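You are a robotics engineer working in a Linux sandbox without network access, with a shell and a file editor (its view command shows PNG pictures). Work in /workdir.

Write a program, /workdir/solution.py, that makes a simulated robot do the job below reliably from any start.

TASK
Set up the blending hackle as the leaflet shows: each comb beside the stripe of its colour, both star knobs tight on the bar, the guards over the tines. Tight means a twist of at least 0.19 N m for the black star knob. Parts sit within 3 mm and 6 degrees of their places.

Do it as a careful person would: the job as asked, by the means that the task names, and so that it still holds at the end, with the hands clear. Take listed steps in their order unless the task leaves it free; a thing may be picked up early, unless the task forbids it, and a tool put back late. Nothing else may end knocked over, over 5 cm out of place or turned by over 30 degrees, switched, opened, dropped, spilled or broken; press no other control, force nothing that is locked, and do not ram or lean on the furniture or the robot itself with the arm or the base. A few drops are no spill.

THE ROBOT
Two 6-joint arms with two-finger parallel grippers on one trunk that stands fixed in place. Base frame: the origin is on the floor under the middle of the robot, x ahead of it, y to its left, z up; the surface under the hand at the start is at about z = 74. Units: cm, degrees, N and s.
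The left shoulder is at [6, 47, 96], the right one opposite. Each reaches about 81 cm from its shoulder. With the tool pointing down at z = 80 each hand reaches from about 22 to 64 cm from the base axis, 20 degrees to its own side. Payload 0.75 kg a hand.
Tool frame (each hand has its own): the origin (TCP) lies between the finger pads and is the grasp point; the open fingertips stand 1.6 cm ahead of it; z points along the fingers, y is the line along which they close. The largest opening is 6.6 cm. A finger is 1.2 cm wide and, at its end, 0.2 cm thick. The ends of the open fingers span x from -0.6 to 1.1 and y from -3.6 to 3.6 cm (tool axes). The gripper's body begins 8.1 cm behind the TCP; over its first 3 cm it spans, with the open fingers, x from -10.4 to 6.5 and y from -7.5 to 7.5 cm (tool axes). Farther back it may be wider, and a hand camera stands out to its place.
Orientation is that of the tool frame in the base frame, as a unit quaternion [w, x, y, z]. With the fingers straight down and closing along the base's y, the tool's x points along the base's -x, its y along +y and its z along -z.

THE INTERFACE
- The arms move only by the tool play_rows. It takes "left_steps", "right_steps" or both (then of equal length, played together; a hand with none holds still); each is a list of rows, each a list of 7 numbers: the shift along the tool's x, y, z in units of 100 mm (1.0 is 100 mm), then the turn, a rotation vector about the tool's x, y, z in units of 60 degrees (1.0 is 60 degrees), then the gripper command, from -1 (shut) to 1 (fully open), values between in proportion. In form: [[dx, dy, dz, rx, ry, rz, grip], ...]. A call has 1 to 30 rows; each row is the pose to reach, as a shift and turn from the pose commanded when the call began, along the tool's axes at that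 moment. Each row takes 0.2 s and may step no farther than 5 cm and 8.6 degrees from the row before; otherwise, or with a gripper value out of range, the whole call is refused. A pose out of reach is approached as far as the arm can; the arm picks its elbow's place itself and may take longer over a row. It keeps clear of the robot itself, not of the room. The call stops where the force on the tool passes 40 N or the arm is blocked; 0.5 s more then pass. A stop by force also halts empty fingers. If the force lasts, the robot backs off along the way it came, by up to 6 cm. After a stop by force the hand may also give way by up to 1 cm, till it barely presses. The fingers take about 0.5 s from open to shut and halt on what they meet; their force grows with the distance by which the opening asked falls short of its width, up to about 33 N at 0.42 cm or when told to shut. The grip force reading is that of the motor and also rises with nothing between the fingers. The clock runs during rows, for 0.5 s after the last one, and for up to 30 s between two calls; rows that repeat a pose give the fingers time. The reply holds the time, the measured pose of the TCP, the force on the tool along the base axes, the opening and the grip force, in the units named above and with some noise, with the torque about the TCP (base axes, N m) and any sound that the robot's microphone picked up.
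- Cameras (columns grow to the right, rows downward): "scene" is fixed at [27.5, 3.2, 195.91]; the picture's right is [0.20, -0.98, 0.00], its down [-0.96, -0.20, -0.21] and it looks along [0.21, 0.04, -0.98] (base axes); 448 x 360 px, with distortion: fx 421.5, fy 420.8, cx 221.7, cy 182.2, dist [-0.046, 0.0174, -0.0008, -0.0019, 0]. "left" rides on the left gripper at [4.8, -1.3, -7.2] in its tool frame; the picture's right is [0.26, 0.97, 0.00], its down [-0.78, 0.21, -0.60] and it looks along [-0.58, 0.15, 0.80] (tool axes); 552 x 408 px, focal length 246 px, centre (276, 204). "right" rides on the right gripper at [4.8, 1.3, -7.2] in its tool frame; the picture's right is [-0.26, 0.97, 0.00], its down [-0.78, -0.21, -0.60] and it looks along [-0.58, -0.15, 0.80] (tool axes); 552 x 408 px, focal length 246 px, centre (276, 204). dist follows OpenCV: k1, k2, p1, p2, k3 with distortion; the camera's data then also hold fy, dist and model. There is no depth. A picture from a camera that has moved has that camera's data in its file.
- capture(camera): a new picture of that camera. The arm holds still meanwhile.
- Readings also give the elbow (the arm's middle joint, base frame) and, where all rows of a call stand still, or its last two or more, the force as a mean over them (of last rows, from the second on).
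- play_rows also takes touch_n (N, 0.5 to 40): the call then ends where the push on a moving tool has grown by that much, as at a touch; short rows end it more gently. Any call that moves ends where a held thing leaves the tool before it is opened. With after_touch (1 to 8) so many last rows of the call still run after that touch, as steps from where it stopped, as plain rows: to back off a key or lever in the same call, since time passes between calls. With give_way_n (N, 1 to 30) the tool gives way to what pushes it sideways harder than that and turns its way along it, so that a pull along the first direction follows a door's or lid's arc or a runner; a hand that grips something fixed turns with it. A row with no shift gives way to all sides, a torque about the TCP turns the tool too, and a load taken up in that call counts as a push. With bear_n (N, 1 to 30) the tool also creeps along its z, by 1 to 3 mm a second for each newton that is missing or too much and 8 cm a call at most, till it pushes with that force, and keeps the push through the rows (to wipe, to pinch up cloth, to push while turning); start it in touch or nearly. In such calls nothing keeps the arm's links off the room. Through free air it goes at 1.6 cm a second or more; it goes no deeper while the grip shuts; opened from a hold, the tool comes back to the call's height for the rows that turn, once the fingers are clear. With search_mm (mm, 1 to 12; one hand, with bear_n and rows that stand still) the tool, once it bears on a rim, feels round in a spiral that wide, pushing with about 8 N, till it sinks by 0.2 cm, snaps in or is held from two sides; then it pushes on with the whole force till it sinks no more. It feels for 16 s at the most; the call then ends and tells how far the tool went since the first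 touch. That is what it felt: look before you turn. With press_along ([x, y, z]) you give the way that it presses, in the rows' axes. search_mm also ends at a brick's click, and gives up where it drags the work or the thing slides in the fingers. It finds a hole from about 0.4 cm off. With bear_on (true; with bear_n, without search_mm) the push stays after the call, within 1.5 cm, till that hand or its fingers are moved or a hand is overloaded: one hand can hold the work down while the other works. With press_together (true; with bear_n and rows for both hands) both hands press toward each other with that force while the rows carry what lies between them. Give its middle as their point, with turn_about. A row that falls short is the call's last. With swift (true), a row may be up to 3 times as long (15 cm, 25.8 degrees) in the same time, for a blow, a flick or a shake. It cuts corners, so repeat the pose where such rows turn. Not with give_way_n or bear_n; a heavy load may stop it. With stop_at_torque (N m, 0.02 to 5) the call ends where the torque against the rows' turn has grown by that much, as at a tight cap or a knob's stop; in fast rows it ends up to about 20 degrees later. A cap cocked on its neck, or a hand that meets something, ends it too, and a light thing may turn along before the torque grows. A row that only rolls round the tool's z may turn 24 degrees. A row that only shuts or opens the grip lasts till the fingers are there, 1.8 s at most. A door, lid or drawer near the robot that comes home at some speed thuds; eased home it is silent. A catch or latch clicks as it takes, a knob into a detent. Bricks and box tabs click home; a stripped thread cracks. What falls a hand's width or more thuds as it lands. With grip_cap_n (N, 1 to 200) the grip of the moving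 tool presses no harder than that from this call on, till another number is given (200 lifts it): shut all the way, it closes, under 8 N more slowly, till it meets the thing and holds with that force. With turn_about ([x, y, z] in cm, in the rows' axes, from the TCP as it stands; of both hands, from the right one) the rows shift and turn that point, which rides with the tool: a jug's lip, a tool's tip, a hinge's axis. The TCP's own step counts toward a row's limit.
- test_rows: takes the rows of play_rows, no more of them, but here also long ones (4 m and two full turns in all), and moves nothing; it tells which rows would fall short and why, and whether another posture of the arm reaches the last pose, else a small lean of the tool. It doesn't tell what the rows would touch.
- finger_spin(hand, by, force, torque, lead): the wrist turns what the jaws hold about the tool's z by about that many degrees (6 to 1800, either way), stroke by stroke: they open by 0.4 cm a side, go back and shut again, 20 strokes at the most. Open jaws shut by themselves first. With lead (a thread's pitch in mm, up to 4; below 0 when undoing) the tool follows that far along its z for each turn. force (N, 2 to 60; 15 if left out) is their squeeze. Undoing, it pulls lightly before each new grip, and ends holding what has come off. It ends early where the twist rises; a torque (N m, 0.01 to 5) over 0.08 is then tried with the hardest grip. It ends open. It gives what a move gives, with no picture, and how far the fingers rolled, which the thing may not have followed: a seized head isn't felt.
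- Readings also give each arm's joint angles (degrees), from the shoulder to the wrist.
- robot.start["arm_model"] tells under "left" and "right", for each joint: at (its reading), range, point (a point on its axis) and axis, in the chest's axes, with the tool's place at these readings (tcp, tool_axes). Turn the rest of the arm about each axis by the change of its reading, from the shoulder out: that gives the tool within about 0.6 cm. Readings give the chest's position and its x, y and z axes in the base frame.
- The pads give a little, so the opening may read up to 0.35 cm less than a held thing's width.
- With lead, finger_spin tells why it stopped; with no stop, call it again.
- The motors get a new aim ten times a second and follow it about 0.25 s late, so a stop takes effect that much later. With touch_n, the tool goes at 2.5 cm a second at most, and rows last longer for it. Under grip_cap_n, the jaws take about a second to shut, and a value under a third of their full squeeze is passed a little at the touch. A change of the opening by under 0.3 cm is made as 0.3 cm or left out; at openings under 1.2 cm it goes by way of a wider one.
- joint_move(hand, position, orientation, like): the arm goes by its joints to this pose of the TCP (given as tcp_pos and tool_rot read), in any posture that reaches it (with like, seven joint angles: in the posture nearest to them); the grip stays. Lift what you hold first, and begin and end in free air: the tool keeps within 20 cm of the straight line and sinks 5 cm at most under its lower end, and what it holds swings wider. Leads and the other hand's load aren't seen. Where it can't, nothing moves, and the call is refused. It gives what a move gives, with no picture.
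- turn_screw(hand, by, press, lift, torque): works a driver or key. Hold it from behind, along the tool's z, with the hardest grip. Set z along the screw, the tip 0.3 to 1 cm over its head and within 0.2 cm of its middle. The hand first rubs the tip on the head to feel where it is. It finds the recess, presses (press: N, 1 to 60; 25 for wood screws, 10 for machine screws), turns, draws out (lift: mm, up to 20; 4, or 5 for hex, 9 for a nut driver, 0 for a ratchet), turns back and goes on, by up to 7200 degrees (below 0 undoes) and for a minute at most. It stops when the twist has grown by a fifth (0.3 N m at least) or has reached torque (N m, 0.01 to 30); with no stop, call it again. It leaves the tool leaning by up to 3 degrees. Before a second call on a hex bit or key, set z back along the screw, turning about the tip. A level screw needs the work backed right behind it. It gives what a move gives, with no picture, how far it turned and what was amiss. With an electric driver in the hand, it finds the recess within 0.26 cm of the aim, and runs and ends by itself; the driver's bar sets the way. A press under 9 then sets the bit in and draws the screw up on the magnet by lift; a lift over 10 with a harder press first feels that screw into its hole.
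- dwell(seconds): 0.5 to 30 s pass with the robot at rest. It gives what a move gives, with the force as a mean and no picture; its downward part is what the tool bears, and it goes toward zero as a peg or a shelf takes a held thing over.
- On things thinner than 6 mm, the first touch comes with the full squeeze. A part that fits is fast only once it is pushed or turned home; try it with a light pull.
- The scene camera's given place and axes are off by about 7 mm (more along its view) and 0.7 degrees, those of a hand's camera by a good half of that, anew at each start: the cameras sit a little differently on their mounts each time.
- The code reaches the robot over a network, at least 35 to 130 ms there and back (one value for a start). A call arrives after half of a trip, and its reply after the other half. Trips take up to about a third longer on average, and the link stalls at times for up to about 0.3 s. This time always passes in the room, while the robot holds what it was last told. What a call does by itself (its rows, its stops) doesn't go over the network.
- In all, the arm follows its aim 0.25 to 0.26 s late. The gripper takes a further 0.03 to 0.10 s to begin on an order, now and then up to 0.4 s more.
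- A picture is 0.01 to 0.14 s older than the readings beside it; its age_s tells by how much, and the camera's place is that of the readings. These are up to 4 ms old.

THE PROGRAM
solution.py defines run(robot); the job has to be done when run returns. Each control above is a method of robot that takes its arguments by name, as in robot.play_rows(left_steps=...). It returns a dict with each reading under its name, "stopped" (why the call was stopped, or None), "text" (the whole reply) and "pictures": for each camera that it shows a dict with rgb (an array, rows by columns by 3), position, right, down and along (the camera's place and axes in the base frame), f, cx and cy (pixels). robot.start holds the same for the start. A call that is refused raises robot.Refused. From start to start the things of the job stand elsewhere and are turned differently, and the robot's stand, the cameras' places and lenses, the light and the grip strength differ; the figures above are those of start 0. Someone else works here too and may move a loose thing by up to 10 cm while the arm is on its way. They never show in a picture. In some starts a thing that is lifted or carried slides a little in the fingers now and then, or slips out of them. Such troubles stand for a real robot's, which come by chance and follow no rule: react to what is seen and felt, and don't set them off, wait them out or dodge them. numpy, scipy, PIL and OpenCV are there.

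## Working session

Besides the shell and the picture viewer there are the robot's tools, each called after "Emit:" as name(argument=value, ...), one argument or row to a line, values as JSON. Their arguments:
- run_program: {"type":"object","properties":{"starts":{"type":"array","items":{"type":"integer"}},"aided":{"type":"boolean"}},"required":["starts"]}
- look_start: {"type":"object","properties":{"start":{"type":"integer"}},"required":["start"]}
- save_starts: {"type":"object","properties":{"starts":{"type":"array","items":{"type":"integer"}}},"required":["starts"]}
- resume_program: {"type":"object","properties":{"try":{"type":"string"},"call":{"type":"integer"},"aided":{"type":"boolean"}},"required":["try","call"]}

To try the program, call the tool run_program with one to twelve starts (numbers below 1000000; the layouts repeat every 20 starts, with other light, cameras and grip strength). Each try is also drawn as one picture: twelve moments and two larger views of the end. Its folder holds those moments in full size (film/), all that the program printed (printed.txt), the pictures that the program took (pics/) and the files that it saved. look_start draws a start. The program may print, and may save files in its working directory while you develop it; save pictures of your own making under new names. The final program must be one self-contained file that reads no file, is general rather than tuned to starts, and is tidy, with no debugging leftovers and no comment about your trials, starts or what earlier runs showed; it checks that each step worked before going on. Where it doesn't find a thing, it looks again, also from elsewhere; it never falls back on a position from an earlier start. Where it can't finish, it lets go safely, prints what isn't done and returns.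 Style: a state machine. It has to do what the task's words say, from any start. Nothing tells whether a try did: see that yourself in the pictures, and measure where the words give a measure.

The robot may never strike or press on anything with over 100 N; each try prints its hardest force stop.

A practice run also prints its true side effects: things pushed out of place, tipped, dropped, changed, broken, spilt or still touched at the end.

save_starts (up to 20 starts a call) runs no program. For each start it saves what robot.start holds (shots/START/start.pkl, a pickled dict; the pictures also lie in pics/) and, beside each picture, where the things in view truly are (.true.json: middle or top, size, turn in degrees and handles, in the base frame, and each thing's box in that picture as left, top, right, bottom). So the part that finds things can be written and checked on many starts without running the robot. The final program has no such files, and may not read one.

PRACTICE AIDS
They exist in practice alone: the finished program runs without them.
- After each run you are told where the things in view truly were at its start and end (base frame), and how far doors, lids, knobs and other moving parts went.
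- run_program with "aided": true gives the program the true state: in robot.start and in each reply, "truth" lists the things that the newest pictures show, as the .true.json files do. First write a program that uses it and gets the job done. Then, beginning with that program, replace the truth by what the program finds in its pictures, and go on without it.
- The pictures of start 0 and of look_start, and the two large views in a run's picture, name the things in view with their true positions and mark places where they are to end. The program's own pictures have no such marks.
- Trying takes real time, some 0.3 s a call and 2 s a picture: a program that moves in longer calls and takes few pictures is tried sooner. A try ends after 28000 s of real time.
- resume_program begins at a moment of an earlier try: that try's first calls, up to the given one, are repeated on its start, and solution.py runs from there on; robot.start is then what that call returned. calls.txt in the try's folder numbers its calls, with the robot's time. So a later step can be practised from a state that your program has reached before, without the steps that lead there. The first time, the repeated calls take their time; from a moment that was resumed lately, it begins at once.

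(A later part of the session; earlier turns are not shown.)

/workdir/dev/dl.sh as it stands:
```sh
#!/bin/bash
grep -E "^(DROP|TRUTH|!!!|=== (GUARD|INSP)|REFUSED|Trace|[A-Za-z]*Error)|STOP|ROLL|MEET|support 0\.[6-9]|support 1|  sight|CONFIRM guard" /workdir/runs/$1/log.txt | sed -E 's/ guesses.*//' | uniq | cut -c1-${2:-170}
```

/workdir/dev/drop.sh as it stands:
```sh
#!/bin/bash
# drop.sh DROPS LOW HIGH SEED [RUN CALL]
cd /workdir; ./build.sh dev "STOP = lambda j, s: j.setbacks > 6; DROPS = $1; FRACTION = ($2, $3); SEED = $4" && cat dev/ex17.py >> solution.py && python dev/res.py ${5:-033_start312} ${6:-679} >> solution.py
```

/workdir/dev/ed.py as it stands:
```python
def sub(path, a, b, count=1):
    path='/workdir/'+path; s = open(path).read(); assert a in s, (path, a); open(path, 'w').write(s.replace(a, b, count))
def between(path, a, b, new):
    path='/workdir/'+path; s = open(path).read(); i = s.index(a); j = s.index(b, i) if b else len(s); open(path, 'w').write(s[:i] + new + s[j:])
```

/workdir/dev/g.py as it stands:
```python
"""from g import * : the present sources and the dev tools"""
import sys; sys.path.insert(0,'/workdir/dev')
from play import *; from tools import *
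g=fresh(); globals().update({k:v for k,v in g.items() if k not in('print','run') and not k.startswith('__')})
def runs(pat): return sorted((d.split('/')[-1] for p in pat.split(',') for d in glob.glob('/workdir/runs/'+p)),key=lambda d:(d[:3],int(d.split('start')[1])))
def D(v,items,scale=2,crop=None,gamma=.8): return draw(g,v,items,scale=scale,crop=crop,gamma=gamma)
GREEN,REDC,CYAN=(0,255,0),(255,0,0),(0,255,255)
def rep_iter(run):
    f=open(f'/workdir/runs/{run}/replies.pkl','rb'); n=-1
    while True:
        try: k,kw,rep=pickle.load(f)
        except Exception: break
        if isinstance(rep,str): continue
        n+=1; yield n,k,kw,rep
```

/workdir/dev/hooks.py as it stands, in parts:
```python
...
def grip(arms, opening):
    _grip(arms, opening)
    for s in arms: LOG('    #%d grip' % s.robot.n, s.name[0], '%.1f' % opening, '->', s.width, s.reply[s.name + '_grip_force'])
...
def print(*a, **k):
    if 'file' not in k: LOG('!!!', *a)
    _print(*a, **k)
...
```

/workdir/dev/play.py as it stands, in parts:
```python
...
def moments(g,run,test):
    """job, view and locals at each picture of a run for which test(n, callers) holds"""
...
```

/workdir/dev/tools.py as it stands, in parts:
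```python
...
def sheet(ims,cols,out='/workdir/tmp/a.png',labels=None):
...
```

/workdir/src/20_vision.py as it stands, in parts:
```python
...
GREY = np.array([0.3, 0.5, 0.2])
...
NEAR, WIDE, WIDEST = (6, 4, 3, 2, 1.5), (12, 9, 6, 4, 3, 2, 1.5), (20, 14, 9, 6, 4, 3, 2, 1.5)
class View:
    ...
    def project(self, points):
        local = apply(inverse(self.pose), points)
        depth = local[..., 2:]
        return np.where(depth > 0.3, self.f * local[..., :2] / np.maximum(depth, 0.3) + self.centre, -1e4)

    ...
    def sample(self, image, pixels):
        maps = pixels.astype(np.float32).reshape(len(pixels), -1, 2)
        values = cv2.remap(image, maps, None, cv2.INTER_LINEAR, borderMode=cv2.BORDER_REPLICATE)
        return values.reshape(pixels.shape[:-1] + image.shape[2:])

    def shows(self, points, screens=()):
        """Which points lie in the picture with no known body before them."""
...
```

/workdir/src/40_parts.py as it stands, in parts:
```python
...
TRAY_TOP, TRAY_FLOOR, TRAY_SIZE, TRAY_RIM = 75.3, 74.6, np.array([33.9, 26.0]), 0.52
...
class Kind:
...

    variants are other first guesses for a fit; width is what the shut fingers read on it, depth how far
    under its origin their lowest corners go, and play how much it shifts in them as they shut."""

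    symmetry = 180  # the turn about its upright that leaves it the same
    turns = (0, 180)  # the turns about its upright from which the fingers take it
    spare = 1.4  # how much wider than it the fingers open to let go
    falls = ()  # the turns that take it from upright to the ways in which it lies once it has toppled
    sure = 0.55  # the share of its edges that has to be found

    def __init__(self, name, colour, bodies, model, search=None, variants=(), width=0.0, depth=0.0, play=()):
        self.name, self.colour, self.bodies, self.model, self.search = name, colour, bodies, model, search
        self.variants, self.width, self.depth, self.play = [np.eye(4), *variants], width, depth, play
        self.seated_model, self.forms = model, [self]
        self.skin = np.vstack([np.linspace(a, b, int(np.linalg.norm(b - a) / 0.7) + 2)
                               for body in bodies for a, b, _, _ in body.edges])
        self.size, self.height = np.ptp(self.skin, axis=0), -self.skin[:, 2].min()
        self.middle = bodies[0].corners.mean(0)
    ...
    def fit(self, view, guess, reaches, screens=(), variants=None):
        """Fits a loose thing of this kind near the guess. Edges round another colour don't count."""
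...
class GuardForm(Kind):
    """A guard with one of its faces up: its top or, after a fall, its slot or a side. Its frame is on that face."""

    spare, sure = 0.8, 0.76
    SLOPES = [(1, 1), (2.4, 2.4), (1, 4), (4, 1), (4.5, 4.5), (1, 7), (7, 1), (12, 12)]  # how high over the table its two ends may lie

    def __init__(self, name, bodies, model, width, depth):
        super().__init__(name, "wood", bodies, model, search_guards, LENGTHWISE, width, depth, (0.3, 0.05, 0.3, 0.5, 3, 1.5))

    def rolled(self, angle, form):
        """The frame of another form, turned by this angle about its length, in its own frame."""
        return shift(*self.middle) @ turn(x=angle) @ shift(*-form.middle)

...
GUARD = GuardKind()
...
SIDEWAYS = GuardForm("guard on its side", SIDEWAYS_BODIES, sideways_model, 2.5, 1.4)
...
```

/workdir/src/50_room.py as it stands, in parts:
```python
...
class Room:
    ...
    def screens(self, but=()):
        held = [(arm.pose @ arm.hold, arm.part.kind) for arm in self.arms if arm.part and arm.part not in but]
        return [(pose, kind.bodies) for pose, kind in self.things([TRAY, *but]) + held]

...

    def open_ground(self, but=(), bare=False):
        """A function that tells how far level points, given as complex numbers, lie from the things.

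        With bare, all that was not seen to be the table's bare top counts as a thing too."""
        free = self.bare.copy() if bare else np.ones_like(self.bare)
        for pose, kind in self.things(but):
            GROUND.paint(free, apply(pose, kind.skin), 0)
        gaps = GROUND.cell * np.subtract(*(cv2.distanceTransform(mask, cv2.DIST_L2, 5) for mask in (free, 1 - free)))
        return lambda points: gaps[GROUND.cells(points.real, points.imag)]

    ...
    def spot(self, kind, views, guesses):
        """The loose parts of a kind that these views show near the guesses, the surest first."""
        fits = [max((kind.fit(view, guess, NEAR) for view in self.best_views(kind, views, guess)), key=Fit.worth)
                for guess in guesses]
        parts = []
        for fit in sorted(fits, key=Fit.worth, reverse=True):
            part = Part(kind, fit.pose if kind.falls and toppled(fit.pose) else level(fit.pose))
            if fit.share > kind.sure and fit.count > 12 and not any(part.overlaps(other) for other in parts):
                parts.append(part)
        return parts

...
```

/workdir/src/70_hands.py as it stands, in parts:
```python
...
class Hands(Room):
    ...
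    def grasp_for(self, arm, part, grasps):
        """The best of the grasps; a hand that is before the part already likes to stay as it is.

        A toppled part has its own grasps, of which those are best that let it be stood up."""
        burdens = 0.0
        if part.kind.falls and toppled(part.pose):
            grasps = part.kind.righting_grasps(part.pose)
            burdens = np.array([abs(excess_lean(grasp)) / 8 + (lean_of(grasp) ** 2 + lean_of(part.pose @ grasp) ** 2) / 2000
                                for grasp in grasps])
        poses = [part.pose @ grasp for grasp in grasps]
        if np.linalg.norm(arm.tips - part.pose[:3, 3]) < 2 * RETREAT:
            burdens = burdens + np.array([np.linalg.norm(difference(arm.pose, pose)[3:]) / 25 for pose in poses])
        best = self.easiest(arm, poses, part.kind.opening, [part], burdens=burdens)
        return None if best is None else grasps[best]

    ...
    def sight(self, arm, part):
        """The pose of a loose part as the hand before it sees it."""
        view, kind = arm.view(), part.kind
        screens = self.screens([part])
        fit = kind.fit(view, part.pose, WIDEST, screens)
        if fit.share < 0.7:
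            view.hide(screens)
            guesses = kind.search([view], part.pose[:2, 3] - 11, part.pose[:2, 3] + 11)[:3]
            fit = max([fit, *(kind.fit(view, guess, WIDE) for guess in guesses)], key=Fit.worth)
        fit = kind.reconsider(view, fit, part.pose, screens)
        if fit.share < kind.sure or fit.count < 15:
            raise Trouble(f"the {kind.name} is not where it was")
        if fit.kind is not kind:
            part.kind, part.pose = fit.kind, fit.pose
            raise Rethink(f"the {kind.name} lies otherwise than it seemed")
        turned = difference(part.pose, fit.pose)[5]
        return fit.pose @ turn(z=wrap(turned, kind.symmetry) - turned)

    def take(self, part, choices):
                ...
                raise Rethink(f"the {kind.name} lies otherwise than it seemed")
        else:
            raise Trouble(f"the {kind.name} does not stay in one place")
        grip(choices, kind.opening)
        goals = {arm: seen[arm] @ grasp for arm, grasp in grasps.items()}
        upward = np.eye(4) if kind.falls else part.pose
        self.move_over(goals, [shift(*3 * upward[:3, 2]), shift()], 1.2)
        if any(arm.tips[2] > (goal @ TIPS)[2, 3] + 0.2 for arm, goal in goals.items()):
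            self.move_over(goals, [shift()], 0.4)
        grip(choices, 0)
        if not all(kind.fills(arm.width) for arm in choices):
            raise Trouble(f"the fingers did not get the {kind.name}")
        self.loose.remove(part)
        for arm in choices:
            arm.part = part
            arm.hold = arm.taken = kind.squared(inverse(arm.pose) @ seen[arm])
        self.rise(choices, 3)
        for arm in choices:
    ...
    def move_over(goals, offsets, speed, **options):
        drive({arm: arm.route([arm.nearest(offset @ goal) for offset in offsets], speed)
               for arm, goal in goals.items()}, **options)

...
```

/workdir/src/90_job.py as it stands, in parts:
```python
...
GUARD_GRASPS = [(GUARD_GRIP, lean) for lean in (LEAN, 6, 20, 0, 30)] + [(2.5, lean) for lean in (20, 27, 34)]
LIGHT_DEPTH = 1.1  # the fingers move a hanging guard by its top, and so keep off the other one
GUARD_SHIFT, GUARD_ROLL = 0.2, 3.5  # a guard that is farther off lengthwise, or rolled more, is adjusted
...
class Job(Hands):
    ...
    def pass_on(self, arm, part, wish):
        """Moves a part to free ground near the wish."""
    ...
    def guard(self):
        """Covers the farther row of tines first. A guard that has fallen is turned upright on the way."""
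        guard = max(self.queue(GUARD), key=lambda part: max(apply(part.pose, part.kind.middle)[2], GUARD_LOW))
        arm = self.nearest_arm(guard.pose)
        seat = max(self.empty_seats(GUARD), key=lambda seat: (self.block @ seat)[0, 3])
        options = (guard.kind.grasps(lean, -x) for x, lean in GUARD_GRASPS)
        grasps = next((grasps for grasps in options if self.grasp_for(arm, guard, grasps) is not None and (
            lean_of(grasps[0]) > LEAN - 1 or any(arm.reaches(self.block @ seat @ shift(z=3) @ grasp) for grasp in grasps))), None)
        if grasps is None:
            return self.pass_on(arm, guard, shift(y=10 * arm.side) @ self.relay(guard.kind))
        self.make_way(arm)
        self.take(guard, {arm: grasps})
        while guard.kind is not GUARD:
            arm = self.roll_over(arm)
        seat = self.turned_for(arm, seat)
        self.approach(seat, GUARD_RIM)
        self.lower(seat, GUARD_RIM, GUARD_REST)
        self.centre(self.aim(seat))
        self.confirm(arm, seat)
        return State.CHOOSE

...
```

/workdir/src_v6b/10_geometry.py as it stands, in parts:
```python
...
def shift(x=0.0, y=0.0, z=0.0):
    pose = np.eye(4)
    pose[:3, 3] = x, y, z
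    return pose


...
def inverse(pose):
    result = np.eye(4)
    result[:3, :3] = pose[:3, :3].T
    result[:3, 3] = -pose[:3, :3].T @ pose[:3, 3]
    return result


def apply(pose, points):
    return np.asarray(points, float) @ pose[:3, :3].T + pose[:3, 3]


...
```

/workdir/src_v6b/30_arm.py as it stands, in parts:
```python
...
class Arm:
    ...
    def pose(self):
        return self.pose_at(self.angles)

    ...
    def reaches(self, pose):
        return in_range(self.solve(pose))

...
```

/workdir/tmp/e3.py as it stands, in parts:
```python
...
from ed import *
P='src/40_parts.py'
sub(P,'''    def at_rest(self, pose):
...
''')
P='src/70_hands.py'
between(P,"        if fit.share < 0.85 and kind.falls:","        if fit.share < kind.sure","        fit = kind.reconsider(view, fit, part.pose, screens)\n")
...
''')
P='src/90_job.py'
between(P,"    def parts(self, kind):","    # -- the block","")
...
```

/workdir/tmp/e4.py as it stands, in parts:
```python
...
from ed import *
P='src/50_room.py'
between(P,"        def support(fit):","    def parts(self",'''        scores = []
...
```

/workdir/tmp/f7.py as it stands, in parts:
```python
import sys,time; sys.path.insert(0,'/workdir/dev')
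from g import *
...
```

```bash
cd /workdir; cat > tmp/e5.py <<'E'
import sys; sys.path.insert(0,'/workdir/dev')
from ed import *
P='src/40_parts.py'
sub(P,"    sure = 0.55  # the share of its edges that has to be found\n","    sure_far = sure_near = 0.55  # the share of its edges that has to be found, in a survey and from before it\n")
sub(P,"    spare, sure = 0.8, 0.76\n","    spare, sure_far, sure_near = 0.8, 0.9, 0.78\n")
sub('src/50_room.py',"kind.sure and","kind.sure_far and")
P='src/70_hands.py'
sub(P,"kind.sure or","kind.sure_near or")
sub(P,'''            self.move_over(goals, [shift()], 0.4)
        grip(choices, 0)''','''            landed = {arm: arm.pose for arm in choices if arm.reply[arm.name + "_contact_force"][2] > 18}
            self.move_over(goals | landed, [shift()], 0.4, free=not landed)
        grip(choices, 0)''')
P='src/50_room.py'
sub(P,'''    def open_ground(self''','''    def in_tray(self, pose):
        return any((np.abs(apply(inverse(tray), pose[:3, 3])[:2]) < TRAY_SIZE / 2).all() for tray in self.trays.values())

    def open_ground(self''')
P='src/90_job.py'
between(P,"        options = (guard.kind.grasps","            return self.pass_on(arm, guard",'''        depth = SHALLOW_DEPTH if guard.kind is SIDEWAYS and self.in_tray(guard.pose) else None
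        options = [guard.kind.grasps(lean, -x, depth) for x, lean in GUARD_GRASPS]
        grasps = [grasp for pair in options for grasp in pair if pair is options[0] or any(
            arm.reaches(self.block @ seat @ shift(z=3) @ way) for way in pair)]
        if self.grasp_for(arm, guard, grasps) is None:
''')
sub(P,"LIGHT_DEPTH = 1.1 ","SHALLOW_DEPTH = 0.85  # the fingers take a guard on its side in a tray from above the tray's rim and ribs\nLIGHT_DEPTH = 1.1 ")
P='src/70_hands.py'
sub(P,'''        """The best of the grasps; a hand that is before the part already likes to stay as it is.
''','''        """The best of the grasps. Early ones are liked, and so is staying as it is by a hand before the part.
''')
sub(P,"        burdens = 0.0\n        if part.kind.falls","        burdens = 0.4 * (np.arange(len(grasps)) // len(part.kind.turns))\n        if part.kind.falls")
E
python tmp/e5.py; dev/drop.sh 7 0 .75 1
```

```text
(no output)
```

Emit:
resume_program(
  try="033_start312",
  call=679,
  aided=true,
)

```text
start 312: the program ran to its end; ended at 2116 s after 473 calls; force stops 2, the hardest at 47 N; side effects: none; picture: runs/037_start312/film.png
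truly, at the start (base frame, cm): hackle block middle [47.9, -4.6, 76.8], turned -148.0 degrees; fine blue comb middle [54.9, 39.2, 79.2], turned 40.0 degrees; fine blue comb middle [41.1, 27.9, 79.2], turned 21.0 degrees; fine blue comb middle [31.8, 23.3, 79.2], turned 48.0 degrees; fine blue comb middle [57.0, 25.8, 79.2], turned 136.0 degrees; coarse red comb middle [53.1, 31.3, 79.2], turned 130.0 degrees; coarse red comb middle [41.7, 36.1, 79.2], turned -118.0 degrees; coarse red comb middle [47.0, 25.2, 79.2], turned 82.0 degrees; coarse red comb middle [37.4, 34.1, 79.2], turned -94.0 degrees; clamp bar middle [41.4, -19.4, 74.6], turned -169.0 degrees; tine guard middle [47.5, -31.2, 76.6], turned -2.0 degrees; tine guard middle [44.5, -41.7, 76.6], turned -5.0 degrees; black star knob middle [29.5, -42.8, 75.5], turned 72.0 degrees; black star knob middle [35.3, -45.2, 75.5], turned -169.0 degrees; hackle comb tray middle [44.3, 29.3, 74.6], turned -90.0 degrees; hackle bar tray middle [44.7, -38.7, 74.6], turned -95.0 degrees
truly, at the end (base frame, cm): hackle block middle [35.8, -1.1, 76.8], turned -108.0 degrees; fine blue comb middle [38.1, 0.4, 81.0], turned -108.0 degrees; fine blue comb middle [36.8, -3.8, 81.0], turned -108.0 degrees; fine blue comb middle [35.3, -8.1, 81.0], turned 72.0 degrees; coarse red comb middle [36.3, 5.8, 81.0], turned 72.0 degrees; coarse red comb middle [33.5, -2.8, 81.0], turned 72.0 degrees; coarse red comb middle [34.9, 1.5, 81.0], turned 72.0 degrees; coarse red comb middle [32.1, -7.1, 81.0], turned -108.0 degrees; clamp bar middle [35.9, -1.1, 78.2], turned -108.0 degrees; tine guard middle [37.5, -1.6, 85.0], turned 72.0 degrees; tine guard middle [42.5, 14.6, 76.0], turned 173.0 degrees; black star knob middle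 [39.6, 10.4, 79.7], turned -156.0 degrees; black star knob middle [32.0, -12.7, 79.7], turned -25.0 degrees; hackle comb tray middle [44.3, 29.3, 74.6], turned -90.0 degrees; hackle bar tray middle [44.7, -38.7, 74.6], turned -95.0 degrees
guard: dropped on purpose
guard: dropped on purpose
guard: dropped on purpose
guard: the guard lies otherwise than it seemed
guard: the right arm was stopped: stopped in row 6 (right hand): the force on the tool passed its limit at 40 N (the readings are from after the stop); the commanded pose is now the measured one
guard: the right arm was stopped: stopped in row 6 (right hand): the force on the tool passed its limit at 47 N (the readings are from after the stop); the commanded pose is now the measured one
guard: the guard lies otherwise than it seemed
guard: dropped on purpose
guard: dropped on purpose
guard: dropped on purpose
guard: dropped on purpose
guard: the left arm was stopped: stopped in row 4 (left hand): the held thing left the tool; the commanded pose is now the measured one
guard: the fingers can't get at the guard
guard: the fingers can't get at the guard
guard: the fingers can't get at the guard
guard: the fingers can't get at the guard
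guard: the fingers can't get at the guard
guard: the fingers can't get at the guard
```

```bash
cd /workdir; sed -i 's/|CONFIRM guard"/|CONFIRM guard True"/' dev/dl.sh; dev/dl.sh 037_start312 150
```

```text
=== GUARD #679 t1256 real 1
  sight #681r share 0.99 n 151 guard [ 43.76 -41.6   77.81] yaw 175 tilt 0 off [ 0.04 -0.04  0.16  0.28 -0.31 -0.03]
DROP 1 at [ 44.41 -35.81  92.14] yaw -180 tilt 5 after setbacks 0
!!! guard: dropped on purpose
TRUTH 1 #717 [('tine g', [47.5, -31.2, 76.6], -2.0, 0), ('tine g', [45.3, -35.8, 76.6], 0.0, 0)]
=== GUARD #717 t1307 real 37
  sight #719r share 0.92 n 141 guard [ 44.68 -35.7   77.74] yaw -0 tilt 0 off [ 0.07 -0.05 -0.16  0.09 -0.04 -0.18]
DROP 2 at [ 43.01 -23.98  91.32] yaw 24 tilt 0 after setbacks 0
!!! guard: dropped on purpose
      guard on its side [ 40.06 -18.85  75.43] yaw 16 tilt 5 support 0.97
      guard on its side [ 40.06 -18.85  75.43] yaw 16 tilt 5 support 0.98
      upturned guard [50.44 41.45 75.12] yaw 0 tilt 2 support 0.63
      guard on its side [29.8  40.11 88.96] yaw 91 tilt 9 support 0.62
TRUTH 2 #755 [('tine g', [47.5, -31.2, 76.6], -2.0, 0), ('tine g', [40.7, -18.9, 74.8], 16.0, 90)]
=== GUARD #755 t1360 real 203
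  sight #757r share 0.96 n 147 guard [ 46.83 -31.12  77.69] yaw 178 tilt 1 off [ 0.04  0.09  0.04 -0.59  0.25 -0.01]
DROP 3 at [ 42.85 -23.4   91.27] yaw -154 tilt 0 after setbacks 0
!!! guard: dropped on purpose
TRUTH 3 #793 [('tine g', [42.3, -15.9, 75.3], 17.0, 180), ('tine g', [40.8, -19.2, 74.8], 17.0, 90)]
=== GUARD #793 t1442 real 243
  sight #795r share 1.00 n 157 guard on its side [ 40.15 -19.14  75.51] yaw 17 tilt 0 off [0. 0. 0. 0. 0. 0.]
!!! guard: the guard lies otherwise than it seemed
=== GUARD #795 t1448 real 249
  sight #797r share 1.00 n 162 guard on its side [ 40.14 -19.13  75.49] yaw 17 tilt 1 off [-0.01  0.01 -0.02  0.16 -0.05 -0.04]
#799 STOP play_rows {} clock: 1455.8
!!! guard: the right arm was stopped: stopped in row 6 (right hand): the force on the tool passed its limit at 40 N (the readings are from after the s
      guard on its side [ 40.12 -19.14  75.63] yaw 17 tilt 11 support 0.86
      guard on its side [ 40.13 -19.1   75.47] yaw 17 tilt 5 support 1.00
      guard on its side [ 40.12 -19.1   75.47] yaw 17 tilt 5 support 1.00
      guard on its side [ 40.13 -19.1   75.47] yaw 17 tilt 5 support 1.00
TRUTH 3 #825 [('tine g', [42.3, -15.8, 75.3], 17.0, 180), ('tine g', [40.8, -19.2, 74.8], 17.0, 90)]
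=== GUARD #825 t1489 real 383
  sight #827r share 1.00 n 161 guard on its side [ 40.14 -19.14  75.51] yaw 17 tilt 1 off [ 0.   -0.04  0.05 -3.71  0.08  0.08]
#829 STOP play_rows {} clock: 1525.7
!!! guard: the right arm was stopped: stopped in row 6 (right hand): the force on the tool passed its limit at 47 N (the readings are from after the s
TRUTH 3 #855 [('tine g', [42.7, -15.5, 75.3], 17.0, 180), ('tine g', [40.8, -19.2, 74.8], 17.0, 90)]
=== GUARD #855 t1560 real 413
  sight #857r share 1.00 n 162 guard on its side [ 40.13 -19.16  75.53] yaw 17 tilt 0 off [0. 0. 0. 0. 0. 0.]
!!! guard: the guard lies otherwise than it seemed
=== GUARD #857 t1566 real 418
  sight #859r share 0.99 n 160 guard on its side [ 40.14 -19.16  75.48] yaw 17 tilt 0 off [ 0.01  0.   -0.05 -0.45  0.15 -0.01]
  meeting   MEET [35.15 12.   92.8 ] yaw 90 tilt 58 ease 19.1
  roll_over #869l share 0.97 n 127 ROLL angle 90 form guard seen guard off [-0.09 -0.09 -0.06  0.74  0.04 -0.55]
DROP 4 at [42.73 17.15 91.22] yaw 131 tilt 7 after setbacks 4
!!! guard: dropped on purpose
      guard [41.81 14.27 77.16] yaw 173 tilt 22 support 0.96
      guard [41.81 14.27 77.15] yaw 173 tilt 22 support 0.96
TRUTH 4 #906 [('tine g', [42.7, -15.8, 75.3], 15.0, 180), ('tine g', [42.5, 14.6, 76.0], 173.0, 24)]
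=== GUARD #906 t1643 real 632
  sight #908r share 1.00 n 118 guard [ 42.16 -15.69  76.35] yaw 15 tilt 1 off [ 0.06  0.11 -0.4  -0.07 -0.77 -0.45]
DROP 5 at [ 39.8  -17.15  90.99] yaw 38 tilt 4 after setbacks 0
!!! guard: dropped on purpose
TRUTH 5 #944 [('tine g', [40.1, -17.4, 75.3], 38.0, 180), ('tine g', [42.5, 14.6, 76.0], 173.0, 24)]
=== GUARD #944 t1724 real 672
  sight #946r share 0.93 n 133 guard [ 40.27 -16.82  75.99] yaw 38 tilt 1 off [ 1.12 -0.04 -1.01 -0.42 -0.34  0.18]
DROP 6 at [ 41.18 -18.63  91.29] yaw 35 tilt 0 after setbacks 0
!!! guard: dropped on purpose
      guard on its side [ 41.04 -17.74  75.44] yaw 25 tilt 9 support 0.98
TRUTH 6 #982 [('tine g', [41.6, -17.9, 74.8], 25.0, 90), ('tine g', [42.5, 14.6, 76.0], 173.0, 24)]
=== GUARD #982 t1778 real 866
  sight #984r share 0.96 n 155 guard on its side [ 41.   -17.84  75.51] yaw 25 tilt 4 off [-0.08 -0.07  0.08 -5.24 -0.06  0.11]
  meeting   MEET [35.14 12.   92.8 ] yaw 90 tilt 58 ease 19.0
  roll_over #994l share 0.98 n 127 ROLL angle 90 form guard seen guard off [-0.09 -0.09 -0.11 -1.49  0.3  -0.15]
DROP 7 at [44.71 30.   91.72] yaw 165 tilt 10 after setbacks 0
!!! guard: dropped on purpose
      guard [41.81 14.28 77.14] yaw 173 tilt 22 support 0.94
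TRUTH 7 #1031 [('tine g', [45.4, 29.4, 75.9], 168.0, 0), ('tine g', [42.5, 14.6, 76.0], 173.0, 24)]
=== GUARD #1031 t1884 real 1093
  sight #1034l share 0.89 n 132 guard [44.63 29.52 77.  ] yaw 168 tilt 0 off [ 0.05  0.01 -0.04  0.46  0.06 -0.03]
#1040 STOP play_rows {} clock: 1938.0
!!! guard: the left arm was stopped: stopped in row 4 (left hand): the held thing left the tool; the commanded pose is now the measured one
TRUTH 7 #1068 [('tine g', [43.9, 29.8, 75.9], 167.0, 0), ('tine g', [42.5, 14.6, 76.0], 173.0, 24)]
=== GUARD #1068 t1974 real 1154
  sight #1071l share 1.00 n 145 guard [43.18 29.91 76.95] yaw 167 tilt 0 off [-0.02  0.02 -0.   -0.16  0.06 -0.28]
  seated #1094l share 0.99 n 149 CONFIRM guard True shares [0.99] views 1 [-0.    0.01 -0.03 -3.25  0.19  0.2 ]
=== GUARD #1094 t2007 real 1191
  sight #1096l share 0.96 n 147 guard [41.86 14.27 77.  ] yaw 173 tilt 24 off [ -0.05  -0.03  -0.09 -23.42  -2.49  -0.75]
!!! guard: the fingers can't get at the guard
=== GUARD #1096 t2012 real 1205
!!! guard: the fingers can't get at the guard
  seated #1115r share 0.99 n 152 CONFIRM guard True shares [0.99] views 1 [-0.11 -0.03 -0.05  2.94  0.14  0.34]
TRUTH 7 #1120 [('tine g', [37.5, -1.6, 85.0], 72.0, 4), ('tine g', [42.5, 14.6, 76.0], 173.0, 24)]
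=== GUARD #1120 t2055 real 1241
  sight #1123l share 0.96 n 149 guard [41.82 14.27 77.05] yaw 173 tilt 23 off [  0.02  -0.02  -0.02 -23.11  -2.64  -0.78]
!!! guard: the fingers can't get at the guard
=== GUARD #1123 t2064 real 1257
!!! guard: the fingers can't get at the guard
  seated #1142r share 0.97 n 150 CONFIRM guard True shares [0.97] views 1 [-0.11 -0.03 -0.06  3.33  0.16  0.31]
TRUTH 7 #1147 [('tine g', [37.5, -1.6, 85.0], 72.0, 4), ('tine g', [42.5, 14.6, 76.0], 173.0, 24)]
=== GUARD #1147 t2107 real 1293
  sight #1150l share 0.95 n 146 guard [41.83 14.26 76.99] yaw 173 tilt 24 off [  0.    -0.01  -0.03 -23.47  -2.54  -0.8 ]
!!! guard: the fingers can't get at the guard
=== GUARD #1150 t2116 real 1309
!!! guard: the fingers can't get at the guard
```

```bash
cd /workdir; cat > tmp/f5.py <<'E'
import sys; sys.path.insert(0,'/workdir/dev')
from g import *
ims=[]; N=[int(a) for a in sys.argv[2:]]
for j,v,loc in moments(g,sys.argv[1],lambda n,c:n in N):
    ims.append(np.clip(v.rgb,0,255).astype('u1')[::-1,::-1][60:,60:500].copy())
sheet(ims,3)
E
python tmp/f5.py 037_start312 797 908 913 946 951 1096
```

```text
(no output)
```

View /workdir/tmp/a.png

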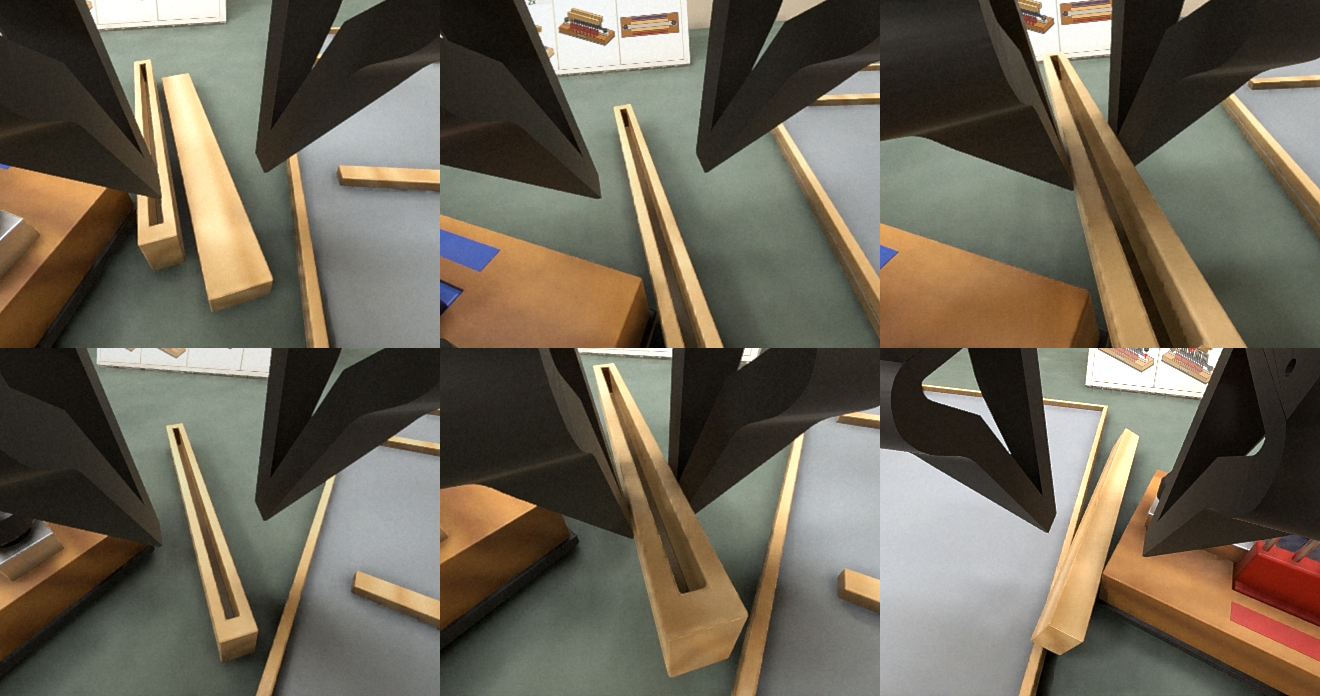

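```bash
cd /workdir; cat > tmp/f8.py <<'E'
import sys; sys.path.insert(0,'/workdir/dev')
from g import *
for j,v,loc in moments(g,'037_start312',lambda n,c:n in (908,946,681,757)):
    p=loc['part']; sc=j.screens([p]); f=GUARD.fit(v,p.pose,WIDEST,sc)
    ys=np.arange(-.9,.91,.1); P=apply(f.pose,np.array([[[x,y,0] for y in ys] for x in np.arange(-6,6.1,.5)]).reshape(-1,3)); c=(v.sample(v.rgb,v.project(P))@GREY); c[~v.shows(P)]=np.nan
    print(v.n,np.nanmedian(c.reshape(-1,len(ys)),0).round().astype(int))
    xs=np.r_[np.arange(-9.7,-8,.15),np.arange(8.05,9.8,.15)]; P=apply(f.pose,np.c_[xs,0*xs,0*xs]); print('   ',(v.sample(v.rgb,v.project(P))@GREY).round().astype(int))
E
python tmp/f8.py
```

```text
681 [143 207 233 231 231 232 232 232 230 228 226 220 212 205 200 198 201 143  85]
    [165 211 247 247 242 240 240 241 241 241 243 243 164 168 166 166 167 165 166 164 165 165 172 121]
757 [166 198 210 206 205 203 202 205 207 208 210 212 215 216 217 217 224 163 116]
    [158 203 222 223 222 221 218 215 216 218 218 215 165 164 168 167 167 165 167 169 169 172 149 139]
908 [ 96 158 219 219 221 224 164 104 102  83  84  87 124 224 227 227 229 214 115]
    [184 187  99  84  73  67  54  43  40  50  53  56  40  46  47  46  81 155 217 226 222 213 199 174]
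946 [ 94 156 205 206 207 209 167 102 103  86  86  87 109 196 213 212 216 214 149]
    [181  50  54  57  57  57  60  58  53  60  57  59  29  31  26  38  85 164 211 212 208 199 181 157]
```

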